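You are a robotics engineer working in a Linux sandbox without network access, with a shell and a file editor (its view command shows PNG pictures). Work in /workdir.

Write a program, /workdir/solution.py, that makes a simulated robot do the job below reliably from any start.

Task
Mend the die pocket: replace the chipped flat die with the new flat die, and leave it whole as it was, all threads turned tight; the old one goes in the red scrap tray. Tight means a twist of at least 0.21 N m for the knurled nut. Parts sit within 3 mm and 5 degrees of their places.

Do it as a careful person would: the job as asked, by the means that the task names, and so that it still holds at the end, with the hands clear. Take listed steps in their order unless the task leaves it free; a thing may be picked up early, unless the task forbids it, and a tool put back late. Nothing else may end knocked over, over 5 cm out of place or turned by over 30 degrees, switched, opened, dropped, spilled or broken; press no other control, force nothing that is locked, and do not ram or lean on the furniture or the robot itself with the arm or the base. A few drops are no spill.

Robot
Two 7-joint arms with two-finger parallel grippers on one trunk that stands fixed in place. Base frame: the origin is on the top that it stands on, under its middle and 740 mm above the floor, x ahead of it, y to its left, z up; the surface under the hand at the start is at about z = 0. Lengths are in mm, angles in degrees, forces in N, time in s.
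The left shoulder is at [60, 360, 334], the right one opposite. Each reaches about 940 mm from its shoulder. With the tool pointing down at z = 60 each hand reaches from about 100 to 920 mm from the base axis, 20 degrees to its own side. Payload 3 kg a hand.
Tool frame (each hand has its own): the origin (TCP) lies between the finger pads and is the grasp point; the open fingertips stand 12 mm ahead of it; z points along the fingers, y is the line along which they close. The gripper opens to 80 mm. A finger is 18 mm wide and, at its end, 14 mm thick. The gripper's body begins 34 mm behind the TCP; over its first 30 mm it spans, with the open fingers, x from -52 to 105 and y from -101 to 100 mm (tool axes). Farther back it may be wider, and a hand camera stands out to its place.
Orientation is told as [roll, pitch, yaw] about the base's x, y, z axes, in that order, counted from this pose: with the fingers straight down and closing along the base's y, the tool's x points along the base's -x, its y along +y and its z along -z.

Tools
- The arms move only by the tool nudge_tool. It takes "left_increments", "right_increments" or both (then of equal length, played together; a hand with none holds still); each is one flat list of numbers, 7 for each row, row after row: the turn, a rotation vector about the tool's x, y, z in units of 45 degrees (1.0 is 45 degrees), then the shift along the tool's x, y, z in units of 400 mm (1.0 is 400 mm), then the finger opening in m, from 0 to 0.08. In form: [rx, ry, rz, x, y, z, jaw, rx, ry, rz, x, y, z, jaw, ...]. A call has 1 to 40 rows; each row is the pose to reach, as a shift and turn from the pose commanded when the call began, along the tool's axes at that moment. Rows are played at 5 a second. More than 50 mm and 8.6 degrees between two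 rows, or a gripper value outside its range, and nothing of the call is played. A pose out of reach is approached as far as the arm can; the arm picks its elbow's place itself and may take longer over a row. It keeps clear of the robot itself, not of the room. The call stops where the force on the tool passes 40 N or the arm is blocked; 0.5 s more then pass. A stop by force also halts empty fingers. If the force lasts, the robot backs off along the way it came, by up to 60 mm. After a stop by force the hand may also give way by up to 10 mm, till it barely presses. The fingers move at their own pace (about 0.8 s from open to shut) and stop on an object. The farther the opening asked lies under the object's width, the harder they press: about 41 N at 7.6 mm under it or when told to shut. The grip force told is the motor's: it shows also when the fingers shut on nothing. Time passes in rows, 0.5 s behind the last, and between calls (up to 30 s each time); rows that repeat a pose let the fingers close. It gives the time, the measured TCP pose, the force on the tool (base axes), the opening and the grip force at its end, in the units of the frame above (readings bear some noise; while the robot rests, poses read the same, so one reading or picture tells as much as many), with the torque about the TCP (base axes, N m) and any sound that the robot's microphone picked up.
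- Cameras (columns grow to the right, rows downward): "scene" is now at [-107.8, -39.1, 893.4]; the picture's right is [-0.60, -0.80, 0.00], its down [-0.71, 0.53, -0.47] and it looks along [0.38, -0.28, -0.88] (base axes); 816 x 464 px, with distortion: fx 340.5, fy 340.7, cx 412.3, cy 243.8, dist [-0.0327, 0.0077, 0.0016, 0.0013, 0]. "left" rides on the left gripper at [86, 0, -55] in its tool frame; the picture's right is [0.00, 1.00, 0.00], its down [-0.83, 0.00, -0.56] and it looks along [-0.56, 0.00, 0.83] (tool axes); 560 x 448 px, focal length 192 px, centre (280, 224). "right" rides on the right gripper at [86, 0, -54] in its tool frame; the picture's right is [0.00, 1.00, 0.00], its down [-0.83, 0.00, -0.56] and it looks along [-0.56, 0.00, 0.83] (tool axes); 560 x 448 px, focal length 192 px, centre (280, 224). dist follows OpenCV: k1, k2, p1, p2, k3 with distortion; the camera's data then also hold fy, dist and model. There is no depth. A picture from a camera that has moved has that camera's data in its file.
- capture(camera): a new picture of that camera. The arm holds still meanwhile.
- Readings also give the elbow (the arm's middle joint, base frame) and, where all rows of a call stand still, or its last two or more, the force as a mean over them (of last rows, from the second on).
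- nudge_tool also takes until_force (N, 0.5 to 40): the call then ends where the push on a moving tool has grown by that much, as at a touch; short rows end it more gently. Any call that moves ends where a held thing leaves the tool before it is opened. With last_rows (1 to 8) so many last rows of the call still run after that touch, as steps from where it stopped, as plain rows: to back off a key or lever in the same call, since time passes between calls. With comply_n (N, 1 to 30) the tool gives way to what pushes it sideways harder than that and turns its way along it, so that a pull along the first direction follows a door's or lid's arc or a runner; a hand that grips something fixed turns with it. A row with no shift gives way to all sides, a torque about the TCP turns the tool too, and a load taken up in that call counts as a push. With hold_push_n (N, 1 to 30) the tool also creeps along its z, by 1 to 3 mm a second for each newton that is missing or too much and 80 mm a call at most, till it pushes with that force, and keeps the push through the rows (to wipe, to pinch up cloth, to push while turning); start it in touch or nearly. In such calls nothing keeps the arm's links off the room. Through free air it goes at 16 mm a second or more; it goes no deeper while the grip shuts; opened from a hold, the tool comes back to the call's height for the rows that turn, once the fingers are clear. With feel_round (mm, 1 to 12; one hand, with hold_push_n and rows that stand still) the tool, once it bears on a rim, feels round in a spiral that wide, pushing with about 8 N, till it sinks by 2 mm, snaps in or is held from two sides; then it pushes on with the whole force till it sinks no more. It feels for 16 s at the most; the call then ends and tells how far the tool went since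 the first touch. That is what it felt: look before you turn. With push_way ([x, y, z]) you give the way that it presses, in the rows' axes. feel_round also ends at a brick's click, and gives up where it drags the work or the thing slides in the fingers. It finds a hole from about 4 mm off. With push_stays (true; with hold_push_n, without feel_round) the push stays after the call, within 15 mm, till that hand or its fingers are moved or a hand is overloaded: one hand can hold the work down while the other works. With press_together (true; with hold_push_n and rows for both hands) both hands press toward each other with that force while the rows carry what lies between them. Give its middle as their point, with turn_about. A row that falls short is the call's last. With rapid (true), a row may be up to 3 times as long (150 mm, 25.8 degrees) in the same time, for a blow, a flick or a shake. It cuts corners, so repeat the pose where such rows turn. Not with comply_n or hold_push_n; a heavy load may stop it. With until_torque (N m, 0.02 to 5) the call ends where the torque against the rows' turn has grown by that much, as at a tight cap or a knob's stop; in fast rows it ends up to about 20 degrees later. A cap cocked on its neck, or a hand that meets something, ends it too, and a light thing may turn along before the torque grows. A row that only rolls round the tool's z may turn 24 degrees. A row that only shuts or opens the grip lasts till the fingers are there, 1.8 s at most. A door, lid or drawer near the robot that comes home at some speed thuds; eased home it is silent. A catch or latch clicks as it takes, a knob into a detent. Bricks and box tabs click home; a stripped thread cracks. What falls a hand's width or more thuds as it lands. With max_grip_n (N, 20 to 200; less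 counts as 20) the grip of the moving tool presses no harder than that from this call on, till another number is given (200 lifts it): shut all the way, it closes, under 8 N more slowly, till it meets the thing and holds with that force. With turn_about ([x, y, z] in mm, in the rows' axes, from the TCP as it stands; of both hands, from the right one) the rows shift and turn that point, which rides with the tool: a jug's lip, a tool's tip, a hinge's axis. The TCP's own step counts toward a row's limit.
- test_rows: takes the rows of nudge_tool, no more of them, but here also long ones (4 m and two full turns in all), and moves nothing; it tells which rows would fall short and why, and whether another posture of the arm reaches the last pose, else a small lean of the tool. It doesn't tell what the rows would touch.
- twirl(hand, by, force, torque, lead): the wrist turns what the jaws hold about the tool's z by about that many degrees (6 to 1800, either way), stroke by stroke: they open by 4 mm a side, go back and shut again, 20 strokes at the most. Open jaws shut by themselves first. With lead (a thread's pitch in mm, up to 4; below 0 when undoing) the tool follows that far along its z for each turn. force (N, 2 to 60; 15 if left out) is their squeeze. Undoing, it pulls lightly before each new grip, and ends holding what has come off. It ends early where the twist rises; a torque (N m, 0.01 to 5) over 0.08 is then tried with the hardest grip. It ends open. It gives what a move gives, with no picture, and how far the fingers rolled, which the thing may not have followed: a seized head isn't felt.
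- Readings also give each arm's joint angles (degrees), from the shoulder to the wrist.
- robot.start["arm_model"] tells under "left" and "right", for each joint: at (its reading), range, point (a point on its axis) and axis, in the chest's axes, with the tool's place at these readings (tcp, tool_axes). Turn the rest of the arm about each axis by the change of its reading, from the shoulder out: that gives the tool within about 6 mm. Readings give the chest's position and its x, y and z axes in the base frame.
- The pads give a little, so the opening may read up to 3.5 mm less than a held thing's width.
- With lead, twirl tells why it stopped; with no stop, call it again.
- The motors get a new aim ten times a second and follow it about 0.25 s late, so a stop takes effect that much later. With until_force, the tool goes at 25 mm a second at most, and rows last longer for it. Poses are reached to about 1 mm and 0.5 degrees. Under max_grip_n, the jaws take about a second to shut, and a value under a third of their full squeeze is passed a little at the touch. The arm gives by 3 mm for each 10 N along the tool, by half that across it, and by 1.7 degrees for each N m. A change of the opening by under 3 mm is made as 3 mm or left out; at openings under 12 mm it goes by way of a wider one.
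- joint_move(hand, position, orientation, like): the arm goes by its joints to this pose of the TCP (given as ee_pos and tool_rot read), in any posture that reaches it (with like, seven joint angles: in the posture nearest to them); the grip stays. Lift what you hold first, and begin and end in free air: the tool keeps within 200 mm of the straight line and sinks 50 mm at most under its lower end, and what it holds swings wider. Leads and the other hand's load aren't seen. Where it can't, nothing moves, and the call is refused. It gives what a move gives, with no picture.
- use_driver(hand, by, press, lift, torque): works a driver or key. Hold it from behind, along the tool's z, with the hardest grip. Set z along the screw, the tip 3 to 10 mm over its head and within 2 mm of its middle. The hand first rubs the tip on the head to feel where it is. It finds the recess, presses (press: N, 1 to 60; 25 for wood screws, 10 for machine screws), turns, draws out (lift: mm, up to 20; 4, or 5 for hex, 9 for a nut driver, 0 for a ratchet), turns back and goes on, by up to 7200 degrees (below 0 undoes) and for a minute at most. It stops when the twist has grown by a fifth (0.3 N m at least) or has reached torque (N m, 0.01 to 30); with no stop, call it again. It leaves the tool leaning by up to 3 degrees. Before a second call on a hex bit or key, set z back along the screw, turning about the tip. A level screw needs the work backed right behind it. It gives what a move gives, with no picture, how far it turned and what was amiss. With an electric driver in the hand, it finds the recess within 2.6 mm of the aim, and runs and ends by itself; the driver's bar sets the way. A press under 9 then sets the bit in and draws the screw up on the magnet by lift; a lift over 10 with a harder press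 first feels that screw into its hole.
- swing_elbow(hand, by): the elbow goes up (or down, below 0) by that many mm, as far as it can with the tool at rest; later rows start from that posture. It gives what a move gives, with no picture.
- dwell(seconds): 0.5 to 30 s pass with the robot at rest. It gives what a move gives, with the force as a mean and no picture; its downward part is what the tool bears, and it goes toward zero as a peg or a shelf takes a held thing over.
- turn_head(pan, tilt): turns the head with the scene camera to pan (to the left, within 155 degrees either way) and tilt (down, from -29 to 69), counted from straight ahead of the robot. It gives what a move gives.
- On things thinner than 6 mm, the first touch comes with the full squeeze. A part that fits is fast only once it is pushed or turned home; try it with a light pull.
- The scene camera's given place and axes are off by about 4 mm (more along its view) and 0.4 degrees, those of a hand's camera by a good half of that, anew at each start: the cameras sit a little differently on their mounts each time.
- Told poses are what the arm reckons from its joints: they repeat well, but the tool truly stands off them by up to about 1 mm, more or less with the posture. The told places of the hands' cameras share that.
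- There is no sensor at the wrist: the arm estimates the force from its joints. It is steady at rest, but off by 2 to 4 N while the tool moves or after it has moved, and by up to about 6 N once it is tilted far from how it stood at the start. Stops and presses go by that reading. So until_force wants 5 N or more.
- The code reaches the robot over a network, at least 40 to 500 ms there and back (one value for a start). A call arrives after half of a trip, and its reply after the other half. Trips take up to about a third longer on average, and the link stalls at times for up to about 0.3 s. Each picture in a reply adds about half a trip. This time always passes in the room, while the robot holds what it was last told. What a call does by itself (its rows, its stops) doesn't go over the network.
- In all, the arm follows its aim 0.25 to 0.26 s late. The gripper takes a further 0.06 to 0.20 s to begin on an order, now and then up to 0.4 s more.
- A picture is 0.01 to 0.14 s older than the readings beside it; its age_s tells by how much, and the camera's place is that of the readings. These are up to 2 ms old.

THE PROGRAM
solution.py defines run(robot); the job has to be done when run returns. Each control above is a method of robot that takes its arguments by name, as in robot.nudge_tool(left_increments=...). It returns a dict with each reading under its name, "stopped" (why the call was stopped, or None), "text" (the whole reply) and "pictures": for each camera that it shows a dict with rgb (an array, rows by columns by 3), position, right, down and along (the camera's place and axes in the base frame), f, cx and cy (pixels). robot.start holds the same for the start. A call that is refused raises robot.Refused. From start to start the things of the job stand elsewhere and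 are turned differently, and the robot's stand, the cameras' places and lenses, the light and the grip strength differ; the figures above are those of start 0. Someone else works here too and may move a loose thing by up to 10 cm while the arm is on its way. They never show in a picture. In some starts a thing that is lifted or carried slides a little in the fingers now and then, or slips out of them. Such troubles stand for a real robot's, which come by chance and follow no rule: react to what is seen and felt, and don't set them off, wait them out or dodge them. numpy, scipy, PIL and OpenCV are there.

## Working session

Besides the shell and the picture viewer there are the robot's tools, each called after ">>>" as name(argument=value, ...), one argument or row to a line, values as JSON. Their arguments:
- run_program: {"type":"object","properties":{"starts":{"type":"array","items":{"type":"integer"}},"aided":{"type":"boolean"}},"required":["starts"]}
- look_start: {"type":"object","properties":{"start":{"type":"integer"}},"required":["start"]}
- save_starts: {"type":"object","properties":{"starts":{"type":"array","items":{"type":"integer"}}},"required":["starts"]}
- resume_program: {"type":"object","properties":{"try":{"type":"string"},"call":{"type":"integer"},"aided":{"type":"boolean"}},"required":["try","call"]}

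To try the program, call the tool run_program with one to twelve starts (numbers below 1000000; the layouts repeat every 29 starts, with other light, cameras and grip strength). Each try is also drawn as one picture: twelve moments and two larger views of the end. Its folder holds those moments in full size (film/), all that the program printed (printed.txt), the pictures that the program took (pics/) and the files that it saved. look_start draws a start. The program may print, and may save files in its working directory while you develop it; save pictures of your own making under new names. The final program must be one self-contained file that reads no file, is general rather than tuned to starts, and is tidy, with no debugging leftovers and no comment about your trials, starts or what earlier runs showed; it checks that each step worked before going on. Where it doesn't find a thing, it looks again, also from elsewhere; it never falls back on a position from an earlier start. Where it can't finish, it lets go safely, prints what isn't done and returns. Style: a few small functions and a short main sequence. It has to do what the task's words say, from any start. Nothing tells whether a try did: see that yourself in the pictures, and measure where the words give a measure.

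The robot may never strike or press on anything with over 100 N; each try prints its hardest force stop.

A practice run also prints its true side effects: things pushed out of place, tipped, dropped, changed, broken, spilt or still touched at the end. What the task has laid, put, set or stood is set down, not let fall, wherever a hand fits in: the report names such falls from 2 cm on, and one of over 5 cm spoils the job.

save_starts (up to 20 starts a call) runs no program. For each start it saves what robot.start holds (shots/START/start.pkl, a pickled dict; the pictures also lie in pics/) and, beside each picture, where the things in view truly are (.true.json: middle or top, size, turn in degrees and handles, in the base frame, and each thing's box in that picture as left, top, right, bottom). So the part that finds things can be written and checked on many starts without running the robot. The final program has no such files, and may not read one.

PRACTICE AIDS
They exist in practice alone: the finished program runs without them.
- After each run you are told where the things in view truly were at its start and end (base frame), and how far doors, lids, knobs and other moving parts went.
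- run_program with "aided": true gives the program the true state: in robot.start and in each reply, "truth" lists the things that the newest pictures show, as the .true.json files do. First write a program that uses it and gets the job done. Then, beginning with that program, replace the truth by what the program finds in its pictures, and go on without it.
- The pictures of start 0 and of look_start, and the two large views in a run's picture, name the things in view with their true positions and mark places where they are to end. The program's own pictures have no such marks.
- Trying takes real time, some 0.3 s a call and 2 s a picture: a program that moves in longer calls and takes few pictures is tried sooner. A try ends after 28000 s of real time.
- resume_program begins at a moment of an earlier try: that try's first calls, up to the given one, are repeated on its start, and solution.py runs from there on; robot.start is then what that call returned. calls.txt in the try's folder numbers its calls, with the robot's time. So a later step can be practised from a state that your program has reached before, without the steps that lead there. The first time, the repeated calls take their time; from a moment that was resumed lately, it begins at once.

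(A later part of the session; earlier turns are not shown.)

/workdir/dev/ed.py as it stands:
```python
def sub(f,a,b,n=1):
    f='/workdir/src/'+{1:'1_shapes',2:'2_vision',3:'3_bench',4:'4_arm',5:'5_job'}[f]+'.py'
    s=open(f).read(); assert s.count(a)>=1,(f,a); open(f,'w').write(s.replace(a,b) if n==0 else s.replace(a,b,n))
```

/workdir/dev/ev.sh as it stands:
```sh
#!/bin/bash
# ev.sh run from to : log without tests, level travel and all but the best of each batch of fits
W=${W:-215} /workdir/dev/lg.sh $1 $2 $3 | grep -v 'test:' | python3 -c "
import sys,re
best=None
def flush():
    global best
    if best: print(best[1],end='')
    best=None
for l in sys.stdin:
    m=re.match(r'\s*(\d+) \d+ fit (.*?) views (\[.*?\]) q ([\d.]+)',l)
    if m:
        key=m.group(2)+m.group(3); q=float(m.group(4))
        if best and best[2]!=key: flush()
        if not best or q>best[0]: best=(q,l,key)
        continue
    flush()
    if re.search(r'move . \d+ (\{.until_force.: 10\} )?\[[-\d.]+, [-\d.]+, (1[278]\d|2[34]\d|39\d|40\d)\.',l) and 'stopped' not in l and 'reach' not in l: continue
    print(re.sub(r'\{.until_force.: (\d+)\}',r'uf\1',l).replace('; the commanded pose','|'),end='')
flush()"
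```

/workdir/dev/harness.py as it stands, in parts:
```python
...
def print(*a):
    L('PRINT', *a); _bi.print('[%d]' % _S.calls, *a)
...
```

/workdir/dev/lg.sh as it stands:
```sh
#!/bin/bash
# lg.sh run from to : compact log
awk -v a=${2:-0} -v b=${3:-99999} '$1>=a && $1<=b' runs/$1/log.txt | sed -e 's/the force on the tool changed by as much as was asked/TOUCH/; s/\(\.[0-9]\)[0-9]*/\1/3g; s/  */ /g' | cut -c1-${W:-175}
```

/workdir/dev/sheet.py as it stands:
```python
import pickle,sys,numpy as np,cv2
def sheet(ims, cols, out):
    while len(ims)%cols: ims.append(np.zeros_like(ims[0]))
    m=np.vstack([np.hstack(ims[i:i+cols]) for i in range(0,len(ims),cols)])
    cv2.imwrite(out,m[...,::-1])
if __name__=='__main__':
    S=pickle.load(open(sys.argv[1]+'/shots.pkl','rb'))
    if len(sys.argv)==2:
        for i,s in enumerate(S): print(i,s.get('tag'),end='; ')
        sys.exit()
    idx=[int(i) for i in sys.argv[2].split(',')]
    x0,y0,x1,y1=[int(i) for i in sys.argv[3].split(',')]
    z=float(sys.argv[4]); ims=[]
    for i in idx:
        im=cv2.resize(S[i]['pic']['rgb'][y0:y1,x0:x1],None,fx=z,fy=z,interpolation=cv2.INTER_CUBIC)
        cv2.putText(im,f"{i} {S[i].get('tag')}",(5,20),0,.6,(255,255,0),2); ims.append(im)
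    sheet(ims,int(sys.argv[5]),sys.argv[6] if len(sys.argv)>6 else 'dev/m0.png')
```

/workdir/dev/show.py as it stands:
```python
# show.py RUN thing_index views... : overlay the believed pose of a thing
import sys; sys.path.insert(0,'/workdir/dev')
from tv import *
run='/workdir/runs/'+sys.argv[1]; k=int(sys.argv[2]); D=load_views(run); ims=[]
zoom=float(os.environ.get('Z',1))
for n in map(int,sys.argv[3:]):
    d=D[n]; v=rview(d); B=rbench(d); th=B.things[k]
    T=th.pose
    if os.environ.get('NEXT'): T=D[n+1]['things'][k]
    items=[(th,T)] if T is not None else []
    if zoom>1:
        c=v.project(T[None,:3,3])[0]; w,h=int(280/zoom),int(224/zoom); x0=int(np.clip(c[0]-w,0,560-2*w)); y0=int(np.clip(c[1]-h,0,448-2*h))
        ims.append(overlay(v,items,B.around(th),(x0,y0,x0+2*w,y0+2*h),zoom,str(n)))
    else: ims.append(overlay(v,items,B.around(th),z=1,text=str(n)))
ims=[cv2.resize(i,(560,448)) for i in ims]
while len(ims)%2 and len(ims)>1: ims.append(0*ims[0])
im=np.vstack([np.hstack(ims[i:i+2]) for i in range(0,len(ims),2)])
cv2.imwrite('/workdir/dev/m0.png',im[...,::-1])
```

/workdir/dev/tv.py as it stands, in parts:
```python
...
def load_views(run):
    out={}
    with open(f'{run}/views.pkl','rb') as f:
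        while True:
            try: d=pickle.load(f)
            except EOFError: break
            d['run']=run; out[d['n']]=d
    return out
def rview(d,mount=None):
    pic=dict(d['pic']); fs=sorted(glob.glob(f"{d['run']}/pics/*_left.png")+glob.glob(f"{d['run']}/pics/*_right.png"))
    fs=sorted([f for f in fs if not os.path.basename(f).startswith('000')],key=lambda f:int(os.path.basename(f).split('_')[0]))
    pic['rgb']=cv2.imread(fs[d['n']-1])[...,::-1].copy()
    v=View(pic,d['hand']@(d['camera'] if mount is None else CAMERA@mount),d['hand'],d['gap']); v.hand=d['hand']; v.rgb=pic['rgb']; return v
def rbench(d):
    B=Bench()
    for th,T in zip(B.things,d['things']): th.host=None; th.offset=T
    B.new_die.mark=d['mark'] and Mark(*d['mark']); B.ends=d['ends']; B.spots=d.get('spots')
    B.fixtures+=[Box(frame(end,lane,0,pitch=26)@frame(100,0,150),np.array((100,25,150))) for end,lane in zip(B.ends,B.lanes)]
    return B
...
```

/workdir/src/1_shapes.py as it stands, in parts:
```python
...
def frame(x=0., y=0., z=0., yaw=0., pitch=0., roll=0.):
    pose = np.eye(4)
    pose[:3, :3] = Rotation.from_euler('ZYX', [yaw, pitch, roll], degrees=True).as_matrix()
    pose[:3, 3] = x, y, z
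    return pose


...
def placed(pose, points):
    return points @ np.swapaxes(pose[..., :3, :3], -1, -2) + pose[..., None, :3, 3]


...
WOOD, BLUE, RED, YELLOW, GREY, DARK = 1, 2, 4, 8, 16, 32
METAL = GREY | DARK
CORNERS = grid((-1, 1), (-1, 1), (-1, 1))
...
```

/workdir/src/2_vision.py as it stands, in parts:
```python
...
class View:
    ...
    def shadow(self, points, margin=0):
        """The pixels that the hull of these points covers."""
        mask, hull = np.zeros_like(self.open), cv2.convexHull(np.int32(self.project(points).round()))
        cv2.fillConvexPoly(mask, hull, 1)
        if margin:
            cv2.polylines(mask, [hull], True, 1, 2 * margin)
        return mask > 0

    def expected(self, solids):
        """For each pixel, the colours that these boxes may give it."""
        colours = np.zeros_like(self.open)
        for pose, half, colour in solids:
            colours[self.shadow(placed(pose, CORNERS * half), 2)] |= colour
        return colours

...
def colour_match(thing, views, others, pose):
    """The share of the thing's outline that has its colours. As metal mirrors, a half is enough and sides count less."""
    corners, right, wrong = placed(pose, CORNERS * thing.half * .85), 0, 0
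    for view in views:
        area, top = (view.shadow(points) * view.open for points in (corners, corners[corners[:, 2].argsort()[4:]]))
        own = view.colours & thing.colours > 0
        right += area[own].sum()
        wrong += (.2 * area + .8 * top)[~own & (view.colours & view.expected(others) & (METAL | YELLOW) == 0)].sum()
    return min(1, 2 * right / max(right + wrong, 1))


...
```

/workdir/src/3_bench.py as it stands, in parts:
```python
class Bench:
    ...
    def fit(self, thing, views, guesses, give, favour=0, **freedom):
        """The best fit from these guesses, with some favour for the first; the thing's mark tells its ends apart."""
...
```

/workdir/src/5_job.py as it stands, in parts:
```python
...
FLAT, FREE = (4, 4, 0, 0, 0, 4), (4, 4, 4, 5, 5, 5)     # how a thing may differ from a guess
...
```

```bash
cd /workdir; dev/ev.sh 035_start63 390 580 | cut -c1-190 | grep "fit\|FIND" | head -50; python dev/show.py 035_start63 2 62 63 64 65 66 67
```

```text
 390 746 fit new die views [71] q 0.93 (176.8 121.0 49.4 | 139.9 -0.1 90.0) moved [-0.7 0.6 -3.2] ERR [-0.2 0. -2.6] yaw -0.1 tilt 90 hold (3.6 0.0 -9.9 | 179.9 45.2 90.0)
 397 762 fit new die views [72] q 0.82 (190.3 90.3 86.2 | -27.2 86.5 92.5) moved [ 0.3 -0.1 -0.4] ERR [-1.7 0.3 -1.8] yaw -110.2 tilt 90 hold (3.2 -0.1 -10.0 | -179.9 41.6 90.1)
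 402 771 fit new die views [73] q 0.62 (186.0 93.4 45.0 | 59.9 90.0 -180.0) moved [-4. 3.4 0. ] ERR [-3. 1.4 0. ] yaw 19.2 tilt 90 
 409 782 fit new die views [74] q 0.04 (188.4 89.9 45.0 | -118.0 90.0 -180.0) moved [ 2.4 -3.5 0. ] ERR [-0.6 -2.1 0. ] yaw -158.7 tilt 90 
 409 782 FIND new die [184.4 90.1]
 446 814 fit new die views [75, 76, 77] q 0.54 (190.3 90.3 43.6 | -30.2 89.6 88.6) moved [ 4.3 -3.1 -1.4] ERR [ 1.3 -1.7 -1.4] yaw 179.7 tilt 90 
 469 866 fit new die views [78, 79, 80, 81] q 0.54 (185.6 93.7 45.0 | -127.7 90.0 180.0) moved [-0.4 0.3 0. ] ERR [-3.4 1.7 0. ] yaw 11.6 tilt 90 
 486 908 fit new die views [82, 83, 84, 85] q 0.74 (326.8 -612.7 47.0 | 32.2 -8.2 12.5) moved [-14.2 -6.2 -3.6] ERR [ 137.8 -704.7 2. ] yaw -117.8 tilt 90 
 502 951 fit new die views [86, 87, 88, 89] q 0.67 (-74.4 -529.1 43.9 | 106.2 8.4 -12.0) moved [ 2.9 -3.8 6.1] ERR [-263.4 -621.1 -1.1] yaw -43.8 tilt 90 
 518 994 fit new die views [90, 91, 92, 93] q 0.54 (188.4 90.4 45.0 | -118.5 90.0 180.0) moved [ 2.4 -2.9 0. ] ERR [-0.6 -1.6 0. ] yaw 20.9 tilt 90 
 541 1045 fit new die views [94, 95, 96, 97] q 0.79 (187.6 88.4 45.5 | -131.0 87.8 172.0) moved [ 1.6 -5. 0.5] ERR [-1.4 -3.6 0.5] yaw 79.0 tilt 90 
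 558 1089 fit new die views [98, 99, 100, 101] q 0.60 (176.9 130.3 4.9 | 103.7 14.2 75.9) moved [ 23.8 2.5 -19.4] ERR [-12.1 38.3 -40.1] yaw -46.3 tilt 90 
 579 1136 fit new die views [102, 103, 104, 105] q 0.61 (189.1 90.3 45.0 | -119.2 90.0 180.0) moved [ 3.1 -3.1 0. ] ERR [ 0.1 -1.7 0. ] yaw 20.1 tilt 90 
```

View /workdir/dev/m0.png

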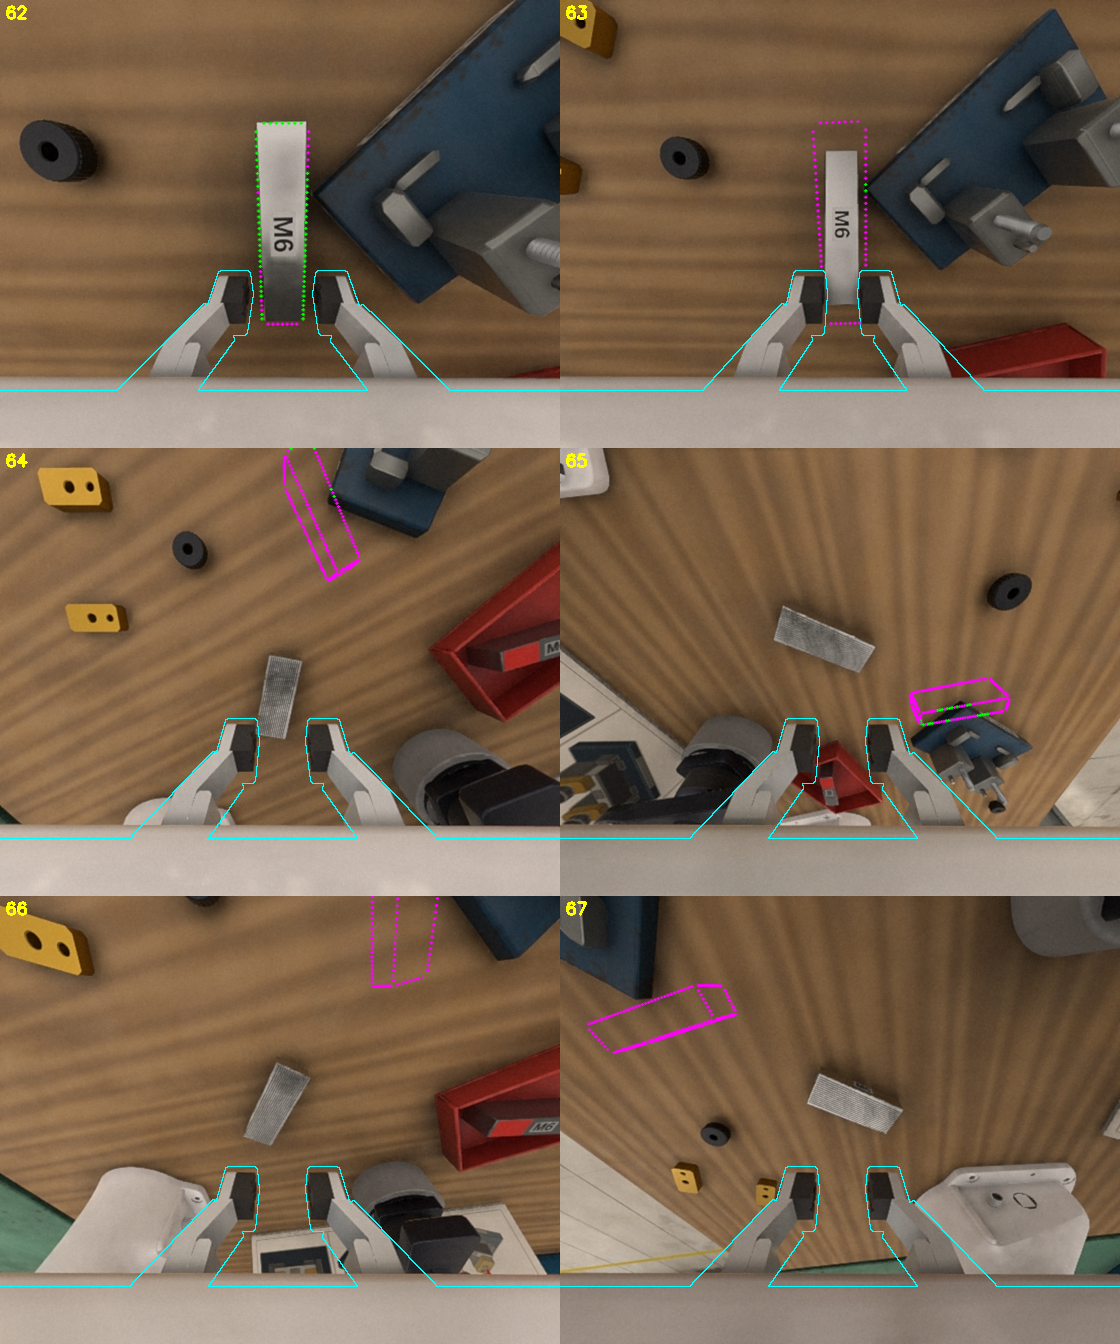

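```bash
cd /workdir; Z=1.6 python dev/show.py 035_start63 2 73 74 75 76
```

```text
(no output)
```

View /workdir/dev/m0.png

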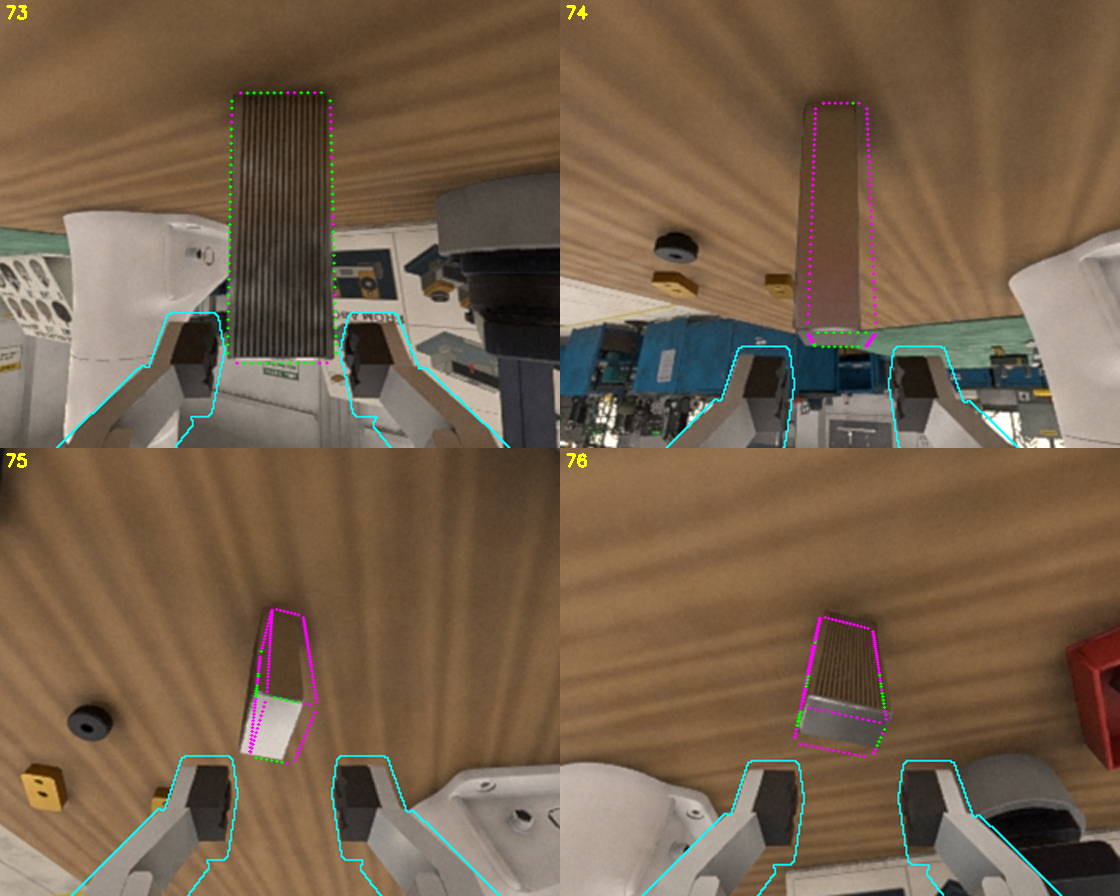

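```bash
cd /workdir; cat > dev/t_end.py <<'EOF'
import sys; sys.path.insert(0,'/workdir/dev')
from tv import *
rng=np.random.default_rng(0)
cases=[('035_start63',[[73],[74],[75,76,77],[78,79,80,81]],frame(189,91,45,60,90)),('032_start80',[[77],[78],[84],[79,80,81,82]],frame(491,240,45,90,-90)),
 ('035_start63',[[64,65,66,67],[64],[67]],None),('035_start63',[[62]],None),('032_start80',[[51],[55],[60],[68]],None)]
for run,sets,T in cases:
    D=load_views('/workdir/runs/'+run); out=[]
    for ns in sets:
        V=[rview(D[n]) for n in ns]; B=rbench(D[ns[0]]); th=B.new_die
        P=T if T is not None else D[ns[-1]+1]['things'][2]
        q=B.fit(th,V,[P],FLAT).quality
        # the same pose shifted onto bare table
        bad=[B.fit(th,V,[frame(*(rng.normal(size=2)*8+45*np.array([np.cos(a),np.sin(a)])))@P],FLAT).quality for a in np.arange(0,6.2,.8)]
        out.append('%s %.2f/%.2f'%(ns[0],q,max(bad)))
    print(run,*out,sep='  ')
EOF
python dev/t_end.py; python - <<'EOF'
import sys; sys.path.insert(0,'dev')
from ed import sub
sub(2,'''    """The share of the thing's outline that has its colours. As metal mirrors, a half is enough and sides count less."""
    corners, right, wrong = placed(pose, CORNERS * thing.half * .85), 0, 0
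    for view in views:
        area, top = (view.shadow(points) * view.open for points in (corners, corners[corners[:, 2].argsort()[4:]]))
        own = view.colours & thing.colours > 0
        right += area[own].sum()
        wrong += (.2 * area + .8 * top)[~own & (view.colours & view.expected(others) & (METAL | YELLOW) == 0)].sum()
    return min(1, 2 * right / max(right + wrong, 1))
''','''    """The share of the thing's outline that has its colours. A half is enough, and sides may mirror the table."""
    corners, right, wrong, unsure = placed(pose, CORNERS * thing.half * .85), 0, 0, 0
    for view in views:
        area, top = (view.shadow(points) & (view.open > 0) for points in (corners, corners[corners[:, 2].argsort()[4:]]))
        own = view.colours & thing.colours > 0
        odd = area & ~own & (view.colours & view.expected(others) & (METAL | YELLOW) == 0)
        mirrored = odd & ~top & (view.colours == WOOD) & (thing.colours & GREY > 0)
        right, wrong, unsure = right + np.sum(area & own), wrong + np.sum(odd & ~mirrored), unsure + mirrored.sum() / 5
    return min(1, (2 * right + unsure) / max(right + wrong + unsure, 1))
''')
EOF
python dev/t_end.py
```

```text
035_start63  73 0.63/0.66  74 0.04/0.25  75 0.53/0.10  78 0.71/0.38
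032_start80  77 0.82/0.66  78 0.45/0.39  84 0.61/0.27  79 0.63/0.05
035_start63  64 0.00/0.06  64 0.00/0.16  67 0.00/0.06
035_start63  62 0.04/0.15
032_start80  51 0.95/0.55  55 0.73/0.23  60 0.75/0.02  68 0.73/0.20
035_start63  73 0.63/0.66  74 0.54/0.34  75 0.53/0.13  78 0.71/0.38
032_start80  77 0.82/0.66  78 0.45/0.39  84 0.61/0.27  79 0.63/0.06
035_start63  64 0.01/0.05  64 0.00/0.14  67 0.00/0.04
035_start63  62 0.04/0.15
032_start80  51 0.95/0.55  55 0.73/0.23  60 0.75/0.06  68 0.73/0.20
```

```bash
cd /workdir && wc -l src/*.py && cat src/1_shapes.py src/2_vision.py
```

```text
  221 src/1_shapes.py
  214 src/2_vision.py
   68 src/3_bench.py
  199 src/4_arm.py
  506 src/5_job.py
 1208 total
"""Mend the die pocket: nuts and clamps off, chipped die to the tray, new die in, clamps and nuts on.

Lengths are in mm and angles in degrees. Poses are 4 x 4 matrices in the base frame. A hand's frame
is its tool frame turned half round about y, so that a hand pointing down has its z axis up.
"""
from collections import namedtuple
from contextlib import suppress
from functools import partial
from itertools import chain, product

import cv2
import numpy as np
from scipy.ndimage import grey_closing
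from scipy.spatial.transform import Rotation


class Mishap(Exception):
    """A step did not work; it can be tried again after a fresh look."""


class GiveUp(Exception):
    """The job cannot be finished."""


# ---------------------------------------------------------------- geometry

def frame(x=0., y=0., z=0., yaw=0., pitch=0., roll=0.):
    pose = np.eye(4)
    pose[:3, :3] = Rotation.from_euler('ZYX', [yaw, pitch, roll], degrees=True).as_matrix()
    pose[:3, 3] = x, y, z
    return pose


def nudged(pose, step, axes=np.eye(3)):
    """The pose(s) shifted by step[:3] and turned about their origin by step[3:], both along axes."""
    out = np.array(pose)
    out[..., :3, :3] = Rotation.from_rotvec(step[..., 3:] @ axes.T, degrees=True).as_matrix() @ out[..., :3, :3]
    out[..., :3, 3] += step[..., :3] @ axes.T
    return out


def raised(pose, height):
    return frame(z=height) @ pose


def placed(pose, points):
    return points @ np.swapaxes(pose[..., :3, :3], -1, -2) + pose[..., None, :3, 3]


def relative(origin, pose):
    return np.linalg.inv(origin) @ pose


def tilt(pose):
    return np.degrees(np.arccos(np.clip(pose[..., 2, 2], -1, 1)))


def yaw_of(pose):
    return np.degrees(np.arctan2(pose[1, 0], pose[0, 0]))


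def wrap(angle):
    return (angle + 180) % 360 - 180


def grid(*axes):
    return np.array(list(product(*axes)), float)


# ---------------------------------------------------------------- the things of the job

WOOD, BLUE, RED, YELLOW, GREY, DARK = 1, 2, 4, 8, 16, 32
METAL = GREY | DARK
CORNERS = grid((-1, 1), (-1, 1), (-1, 1))
FLIPS = [frame(), frame(yaw=180), frame(roll=180), frame(pitch=180)]
RESTS = [frame(), frame(roll=90), frame(pitch=90)]
QUARTERS = [frame(yaw=yaw) @ flip @ rest for rest in RESTS for flip in FLIPS for yaw in (0, 90)]
SPINS = [frame(yaw=yaw) for yaw in range(0, 360, 15)]

# A box or an upright cylinder. edges names the ones that show well: 'outline', 'top', 'level', 'all' or none.
Solid = namedtuple('Solid', 'centre size colours edges round', defaults=('', False))
Box = namedtuple('Box', 'pose half colours', defaults=(0,))
Mark = namedtuple('Mark', 'picture line')       # at two pixels to the mm, with the width of its dark lines

POCKET = [Solid((0, 0, 0), (148.4, 90.6, 16), BLUE, 'outline')] + [
    solid for side in (-1, 1) for solid in (
        Solid((33.2 * side, 24.1, 25), (28.2, 39.8, 34), METAL, 'top'),     # post
        Solid((53.4 * side, -10, 15.4), (11, 28, 14.8), METAL, 'top'),      # end stop
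        Solid((33.1 * side, -21.5, 11.5), (23, 5.8, 7), METAL, 'top'),      # front lip
        Solid((33.1 * side, 16, 55), (8, 8, 26), METAL),                    # stud
        Solid((33.1 * side, 34, 47), (6, 6, 10), METAL))]                   # pin
TRAY = [Solid((0, 0, 0), (161, 100, 26), RED, 'outline')]                   # as its rounded rim makes it look
TRAY_WALLS = [Solid((0, 0, -11), (160, 100, 4), RED)] + [
    solid for side in (-1, 1) for solid in (Solid((77 * side, 0, 2), (6, 100, 30), RED),
                                            Solid((0, 47 * side, 2), (160, 6, 30), RED))]
OLD_DIE = [Solid((0, 0, 0), (90, 20, 34), METAL | RED, 'all')]
NEW_DIE = [Solid((0, 0, 0), (90, 20, 34), METAL, 'all')]
CLAMP = [Solid((0, 0, 0), (50.4, 26.4, 12), YELLOW, 'level'),
         Solid((-1, 0, 0), (8.3, 8.3, 12), METAL, 'all', True),             # hole for the stud
         Solid((17, 0, 0), (6.5, 6.5, 12), METAL, 'all', True)]             # hole for the pin
NUT = [Solid((0, 0, 0), (27.8, 27.8, 10), DARK, 'outline', True),
       Solid((0, 0, -8), (15, 15, 6), DARK, '', True),                      # collar
       Solid((0, 0, -3), (8.5, 8.5, 16), METAL, 'all', True)]               # bore

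STAND = [Solid((0, 0, 225), (80, 80, 450), METAL)] + [                      # the robot's mast and its arms' feet
    Solid((x, 360 * side, size[2] / 2), size, METAL) for side in (-1, 1)
    for x, size in ((60, (140, 90, 300)), (20, (190, 130, 300)), (-10, (165, 186, 15)))]
HAND = [Solid((5, 0, 40), (78, 202, 12), 0), Solid((9, 0, 80), (86, 202, 70), 0),       # the gripper's body
        Solid((-53, 0, 44), (44, 50, 20), 0), Solid((-68, 0, 84), (74, 50, 60), 0),     # its camera
        Solid((0, 0, 184), (96, 96, 140), 0)]                                           # the wrist

DIE_SEAT = frame(0, -6.8, 25)
CLAMP_SEATS = [frame(33.1 * side, 17.1, 48, yaw=90) for side in (-1, 1)]
NUT_SEATS = [frame(33.1 * side, 16.1, 65) for side in (-1, 1)]
THREAD, PITCH, TIGHT = 7.5, 1.25, 0.21      # a nut's travel and lead in mm, its least twist in N m
WHOLE = POCKET + [solids[0]._replace(centre=seat[:3, 3], size=abs(seat[:3, :3]) @ solids[0].size)
                  for solids, seats in ((OLD_DIE, [DIE_SEAT]), (CLAMP, CLAMP_SEATS), (NUT, NUT_SEATS)) for seat in seats]


def edge_points(solid):
    """Rows of [point, normal of one face, normal of the other] along a solid's edges."""
    half, axes = np.divide(solid.size, 2), np.eye(3)
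    if solid.round:
        turns = np.linspace(0, 2 * np.pi, int(1.6 * solid.size[0]), endpoint=False)
        rows = [(half * (out + cap), out, cap) for cap in (axes[2], -axes[2])
                for out in np.c_[np.cos(turns), np.sin(turns), 0 * turns]]
    else:
        rows = [(half * (a * axes[k - 1] + b * axes[k - 2]) + along * axes[k], a * axes[k - 1], b * axes[k - 2])
                for k, a, b in product(range(3), (-1, 1), (-1, 1))
                for along in np.linspace(3 - half[k], half[k] - 3, int(half[k] / 1.3))]
    return [(point + solid.centre, a, b) for point, a, b in rows
            if {'top': a[2] + b[2] > 0, 'level': a[2] + b[2] != 0}.get(solid.edges, True)]


class Thing:
    """A rigid thing. Its first solid is its body; twins are the turns that leave it as it was."""

    def __init__(self, name, solids, twins=FLIPS[:1], loose=True, walls=None, mark=None):
        self.name, self.solids, self.walls, self.twins = name, solids, walls or solids, np.array(twins)
        self.half, self.colours, self.round = np.divide(solids[0].size, 2), solids[0].colours, solids[0].round
        self.loose = loose          # whether it is handled, and so may come to lie any way up
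        self.mark = mark            # what its top face shows, which tells its ends apart
        self.seat = None            # its place on the pocket
        self.fell = False           # whether it came to where it is by a fall
        self.trail = []             # where it has been set down on the way to its goal
        self.host = self.offset = None
        rows = [(row, k, solid.edges != 'outline') for k, solid in enumerate(solids) if solid.edges
                for row in edge_points(solid)]
        self.edges, self.owners, self.creases = map(np.array, zip(*rows))

    @property
    def pose(self):
        if self.host is None:
            return self.offset
        return None if self.host.pose is None else self.host.pose @ self.offset

    def place(self, pose, host=None):
        """Note where it is, and which hand or thing it moves with."""
        self.host, self.offset = host, pose if host is None else relative(host.pose, pose)

    def is_at(self, pose, distance, angle):
        misses = relative(pose, self.pose @ self.twins)
        angles = tilt(misses) if self.round else np.degrees(Rotation.from_matrix(misses[:, :3, :3]).magnitude())
        return np.linalg.norm(misses[0, :3, 3]) < distance and angles.min() < angle

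    def depth(self, pose):
        """How far it reaches below its middle."""
        up = pose[..., 2, :3]
        spread = np.stack([np.hypot(up[..., 0], up[..., 1]), 0 * up[..., 1], up[..., 2]], -1) if self.round else up
        return np.max([abs(spread) @ solid.size / 2 - up @ solid.centre for solid in self.solids], axis=0)

    def upward(self, pose):
        """The direction, in its own frame, that will point up once it is let go like this on the table."""
        up = pose[2, :3]
        sides = np.array([(*up[:2], 0), (0, 0, up[2])]) if self.round else np.diag(up)
        side = sides[(np.linalg.norm(sides, axis=1) / self.half[-len(sides):]).argmax()]
        return side / np.linalg.norm(side)

    def tip(self, pose):
        """By what angle it will tip once it is let go like this."""
        return np.degrees(np.arccos(min(self.upward(pose) @ pose[2, :3], 1)))

    def turns_left(self, pose):
        """How often it must be turned over in the hand to get it from there the right way up."""
        up = self.upward(pose)
        span = abs(np.cross(up, (0, 0, 1))) @ self.half     # the jaws close along the axis of the turn
        return 0 if (self.twins[:, 2, :3] @ up).max() > .9 else 1 if 0 < span < 30 else 2

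    def rested(self, pose):
        axis = np.cross(pose[:3, :3] @ self.upward(pose), (0, 0, 1))
        pose = nudged(pose, np.r_[0, 0, 0, axis / (np.linalg.norm(axis) + 1e-9) * self.tip(pose)])
        return raised(pose, self.depth(pose) - pose[2, 3])


def boxes(pose, solids):
    return [Box(pose @ frame(*solid.centre), np.divide(solid.size, 2), solid.colours) for solid in solids]


def hand_boxes(jaw):
    """The two finger pads and their links, then the gripper's body, its camera and the wrist, in the hand's frame."""
    fingers = [box for side in (-1, 1) for box in (
        Box(frame(0, side * (jaw / 2 + 7.5), -1), np.array((9, 7, 11))),
        Box(frame(0, side * (jaw / 2 + 20), 25, roll=-30 * side), np.array((8, 7, 17))))]
    return fingers + boxes(frame(), HAND)


def clearance(poses, carried, fixed):
    """For each pose of a frame that carries boxes, how far at least they stay from the fixed ones."""
    a, b = np.array([box.half for box in carried]), np.array([box.half for box in fixed])[:, None, None]
    between = (np.linalg.inv([box.pose for box in fixed])[:, None, None] @ np.reshape(poses, (-1, 1, 4, 4))
               @ np.array([box.pose for box in carried]))
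    turn, shift = between[..., :3, :3], between[..., :3, 3]
    along_fixed = abs(shift) - b - (abs(turn) * a[:, None]).sum(-1)
    along_carried = abs((turn * shift[..., None]).sum(-2)) - a - (abs(turn) * b[..., None]).sum(-2)
    return np.maximum(along_fixed, along_carried).max(-1).min((0, 2))


def clamp_mark():
    x, y = np.meshgrid(np.arange(-23, 23.1, .5), np.arange(-8, 8.1, .5))
    return Mark(np.float32((np.hypot(x + 1, y) > 4.5) & (np.hypot(x - 17, y) > 3.7)), 6)

# ---------------------------------------------------------------- seeing

def classify(rgb):
    """Each pixel's colour class, white-balanced on the wooden table."""
    image = cv2.GaussianBlur(np.float32(rgb), (0, 0), .7) + 4
    tint, wood_tint = np.log(image[..., ::2] / image[..., 1:2]), np.array([.21, -.33])
    off = np.linalg.norm(tint - wood_tint, axis=2)
    wood = np.median(image[off <= max(.17, off.min())], axis=0)
    red, blue = np.moveaxis(tint - np.log(wood[::2] / wood[1]) + wood_tint, 2, 0)
    tests = [blue - red > .22, (red > .45) & (blue > -.4), blue < -.62, red - blue > .3, image[..., 1] > .62 * wood[1]]
    return np.uint8(np.select(tests, [BLUE, RED, YELLOW, WOOD, GREY], DARK))


def read(image, pixels):
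    """The image's values at sub-pixel places; zero outside it."""
    places = np.float32(pixels).reshape(-1, pixels.shape[-2], 2)
    return cv2.remap(image, places, None, cv2.INTER_LINEAR).reshape(pixels.shape[:-1] + image.shape[2:])


def told_pose(picture):
    pose = frame(*picture['position'])
    pose[:3, :3] = Rotation.from_matrix(np.c_[picture['right'], picture['down'], picture['along']]).as_matrix()
    return pose


class View:
    """A picture and the place it was taken from."""

    def __init__(self, picture, pose, hand=None, jaw=None):
        rgb, self.pose = picture['rgb'], pose
        self.focal, self.centre = picture['f'], np.array([picture['cx'], picture['cy']]) - .5
        if 'dist' in picture:
            lens = np.array([[self.focal, 0, self.centre[0]], [0, self.focal, self.centre[1]], [0, 0, 1]])
            rgb = cv2.undistort(rgb, lens, np.array(picture['dist'], float))
        self.tones = cv2.GaussianBlur(16 * np.sqrt(np.float32(rgb) + 10), (0, 0), .7)
        self.colours = classify(rgb)
        self.open = np.ones(rgb.shape[:2], np.uint8)
        if hand is not None:        # the gripper's body and fingers hide a part of the picture
            self.open[-58:] = 0
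            for box in hand_boxes(jaw)[:4]:
                self.open[self.shadow(placed(hand @ box.pose, CORNERS * box.half), 2)] = 0

    def project(self, points, mount=np.eye(4)):
        seen = placed(np.linalg.inv(self.pose @ mount), points)
        return np.clip(seen[..., :2] / np.maximum(seen[..., 2:], 1) * self.focal + self.centre, -5000, 5000)

    def unproject(self, pixels, heights):
        rays = np.c_[(pixels - self.centre) / self.focal, np.ones(len(pixels))] @ self.pose[:3, :3].T
        return self.pose[:3, 3] + rays * ((heights - self.pose[2, 3]) / np.minimum(rays[:, 2], -.01))[:, None]

    def shadow(self, points, margin=0):
        """The pixels that the hull of these points covers."""
        mask, hull = np.zeros_like(self.open), cv2.convexHull(np.int32(self.project(points).round()))
        cv2.fillConvexPoly(mask, hull, 1)
        if margin:
            cv2.polylines(mask, [hull], True, 1, 2 * margin)
        return mask > 0

    def expected(self, solids):
        """For each pixel, the colours that these boxes may give it."""
        colours = np.zeros_like(self.open)
        for pose, half, colour in solids:
            colours[self.shadow(placed(pose, CORNERS * half), 2)] |= colour
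        return colours

    def face(self, pose, thing, shape):
        """The middle of the thing's top face at two pixels to the mm, or None if it is turned away."""
        eye = relative(pose, self.pose)[:3, 3]
        if eye[2] - thing.half[2] < .25 * np.linalg.norm(eye):
            return None
        y, x = (np.indices(shape) - (np.array(shape)[:, None, None] - 1) / 2) / 2
        return read(self.tones, self.project(placed(pose, np.dstack([x, y, 0 * x + thing.half[2] + .8]))))[..., 1].copy()


def blocked(points, eye, solids):
    """For each box and point, whether the box stands between the point and the eye."""
    back = np.linalg.inv([pose for pose, _, _ in solids])
    half = np.array([half for _, half, _ in solids])[:, None] - .2
    start = placed(back, points)
    ray = placed(back, eye[None]) - start + 1e-9
    a, b = (-half - start) / ray, (half - start) / ray
    return np.minimum(a, b).max(axis=2).clip(0) < np.maximum(a, b).min(axis=2).clip(None, 1)


def match_edges(view, thing, pose, others, mount, reach):
    """The thing's visible edge points, each with its normal in the picture and the nearest real edge."""
    points, eye = placed(pose, thing.edges[:, 0]), (view.pose @ mount)[:3, 3]
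    faces = thing.edges[:, 1:] @ pose[:3, :3].T
    facing = np.einsum('nfk,nk->nf', faces, eye - points) > 0
    hidden = blocked(points, eye, boxes(pose, thing.solids) + others)
    hidden[thing.owners, np.arange(len(points))] = False
    pixels = view.project(points, mount)
    seen = facing.any(1) & (thing.creases | ~facing.all(1)) & ~hidden.any(0) & (read(view.open, pixels) > 0)
    along = view.project(points + .1 * np.cross(faces[:, 0], faces[:, 1]), mount) - pixels
    normals = along[:, ::-1] * (1, -1) / (np.linalg.norm(along, axis=1, keepdims=True) + 1e-9)
    steps = np.arange(-reach - .75, reach + .8, .25)
    profile = read(view.tones, pixels[:, None] + steps[:, None] * normals[:, None])
    slope, steps = np.linalg.norm(profile[:, 4:] - profile[:, :-4], axis=2), steps[3:-3]
    peaks = (slope[:, 1:-1] >= slope[:, :-2]) & (slope[:, 1:-1] > slope[:, 2:])
    strength = slope[:, 1:-1] * peaks * np.exp(-.5 * (steps / reach) ** 2)
    found = pixels + steps[strength.argmax(1), None] * normals
    weight = np.clip(strength.max(1) / 25, 0, 1) * (strength.max(1) > 6)
    return thing.edges[seen, 0], normals[seen], found[seen], weight[seen]


Fit = namedtuple('Fit', 'quality pose mount')


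def refine(thing, views, others, guess, give, axes=np.eye(3), mount_give=(0,) * 6):
    """Fit the thing's edges to the pictures. give says how far the guess may be off along and about axes."""
    give, state = np.r_[give, mount_give], np.zeros(12)

    def unpack(state):
        return nudged(guess, (state * give)[:6], axes), nudged(np.eye(4), (state * give)[6:])

    def misses(state):
        pose, mount = unpack(state)
        return np.concatenate([((view.project(placed(pose, points), mount) - found) * normals).sum(1)
                               for view, (points, normals, found, _) in zip(views, matches)])

    for reach in (20, 14, 10, 7, 5, 4, 3, 2, 1.5)[0 if give[0] > 5 else 3:]:
        matches = [match_edges(view, thing, unpack(state)[0], others, unpack(state)[1], reach) for view in views]
        strength = np.concatenate([match[3] for match in matches])
        if len(strength) < 15:
            return Fit(0, guess, np.eye(4))
        miss = misses(state)
        slopes = np.array([misses(state + .01 * step) - miss for step in np.eye(12)]).T / .01
        for _ in range(4):
            weight = 80 * len(views) / len(miss) * strength / (1 + (3 * miss / reach) ** 2)
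            step = np.linalg.solve(slopes.T * weight @ slopes + np.eye(12), slopes.T * weight @ miss + state)
            state, miss = state - step, miss - slopes @ step
    pose, mount = unpack(state)
    return Fit(np.mean((strength > 0) & (abs(miss) < 1)) * colour_match(thing, views, others, pose), pose, mount)


def colour_match(thing, views, others, pose):
    """The share of the thing's outline that has its colours. A half is enough, and sides may mirror the table."""
    corners, right, wrong, unsure = placed(pose, CORNERS * thing.half * .85), 0, 0, 0
    for view in views:
        area, top = (view.shadow(points) & (view.open > 0) for points in (corners, corners[corners[:, 2].argsort()[4:]]))
        own = view.colours & thing.colours > 0
        odd = area & ~own & (view.colours & view.expected(others) & (METAL | YELLOW) == 0)
        mirrored = odd & ~top & (view.colours == WOOD) & (thing.colours & GREY > 0)
        right, wrong, unsure = right + np.sum(area & own), wrong + np.sum(odd & ~mirrored), unsure + mirrored.sum() / 5
    return min(1, (2 * right + unsure) / max(right + wrong + unsure, 1))


FACE_POINTS = np.array([[np.roll([1, (2 * n + 1) / 34 - 1, (2 * (21 * n % 34) + 1) / 34 - 1], k)
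                         for n in range(34)] for k in range(3)])


def covered(view, image, poses, half):
    """For each pose and each of the three faces that a box shows, the image summed over it, in square mm."""
    eye = placed(np.linalg.inv(poses), view.pose[None, :3, 3])[:, 0]
    areas = abs(eye) / np.linalg.norm(eye, axis=1, keepdims=True) * 4 * half.prod() / half
    points = (FACE_POINTS * (half * np.sign(eye))[:, None, None]).reshape(len(poses), -1, 3)
    return read(image, view.project(placed(poses, points))).reshape(len(poses), 3, 34, -1).mean(2) * areas[..., None]


def bulky(mask, radius):
    """The parts of the mask that are wide enough for a disc of this radius."""
    core = cv2.distanceTransform(np.uint8(mask), cv2.DIST_L2, 3) > radius
    return cv2.distanceTransform(np.uint8(~core), cv2.DIST_L2, 3) < 1.2 * radius


def search(thing, views, others, on_table, lying):
    """Three poses, the best first, that cover patches of the thing's colours which no other thing accounts for.

    The thing is taken to be lying on the table, or else to lean anyhow.
    """
    random, inner, outer, seeds, taken = np.random.default_rng(0), [], [], [], []
    for view in views:
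        odd = (view.colours & (view.expected(others) | WOOD) == 0) & (view.open > 0)
        own = odd & (view.colours & thing.colours > 0)
        bare = ~own & (view.colours & (WOOD | BLUE | RED) > 0) & (view.open > 0)
        own &= ~bulky(odd, 1.5 * thing.half[1:].sum() * view.focal / view.pose[2, 3])
        inner.append(np.float32(np.dstack([1. * own + odd - .1 * bare, -.9 * bare])))
        outer.append(np.float32(odd))
        chance = own.ravel() + 1e-9
        picks = random.choice(len(chance), 4000 // len(views), p=chance / chance.sum())
        poses = nudged(np.array(RESTS)[random.integers(3 if thing.loose else 1, size=len(picks))],
                       np.outer(random.uniform(0, 360, len(picks)), (0, 0, 0, 0, 0, 1)))
        heights = thing.depth(poses) + (0 if lying else random.uniform(0, 70, len(picks)))
        poses[:, :3, 3] = view.unproject(np.c_[picks % own.shape[1], picks // own.shape[1]], heights)
        seeds.append(poses)
    for _ in range(3):
        poses, give = np.vstack(seeds), np.array((1, 1, 0, 0, 0, 2) if lying else (1, 1, 1, 2, 2, 2))
        for spread in (7, 6, 5, 4, 3, 2, 1.5, 1, .7, .5):
            within = sum(covered(view, image, poses, thing.half) for view, image in zip(views, inner))
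            around = sum(covered(view, image, poses, thing.half + 9) for view, image in zip(views, outer))
            scores = (within[..., 0] + within[..., 1] * poses[:, 2, :3] ** 2 - around[..., 0]).sum(1)   # sides mirror
            middles = poses[:, :3, 3]
            barred = [np.linalg.norm(middles - place, axis=1) < 2 * thing.half[0] for place in taken]
            scores[np.any([middles[:, 2] < thing.depth(poses) - 2, ~on_table(middles), *barred], axis=0)] = -np.inf
            best = poses[np.argsort(-scores)[:40]]
            poses = np.vstack([best, nudged(np.repeat(best, 25, 0), random.normal(size=(1000, 6)) * give * spread)])
        taken.append(best[0, :3, 3])
        yield best[0]


def dark_lines(picture, line):
    dark = cv2.morphologyEx(picture, cv2.MORPH_BLACKHAT, np.ones((4 * line + 1,) * 2, np.uint8))
    return dark - cv2.GaussianBlur(dark, (0, 0), line)


def shows_mark(thing, views, pose):
    """1 if the thing's mark is seen where this pose puts it, -1 if it is missing there, 0 if that cannot be seen."""
    if thing.mark is None:
        return 0
    faces = [view.face(pose @ twin, thing, np.add(thing.mark.picture.shape, (8, 16)))
             for view in views for twin in thing.twins]
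    matches = [cv2.matchTemplate(dark_lines(face, thing.mark.line), dark_lines(*thing.mark), cv2.TM_CCOEFF_NORMED).max()
               for face in faces if face is not None]
    return np.sign(max(matches, default=.6) - .6)
```

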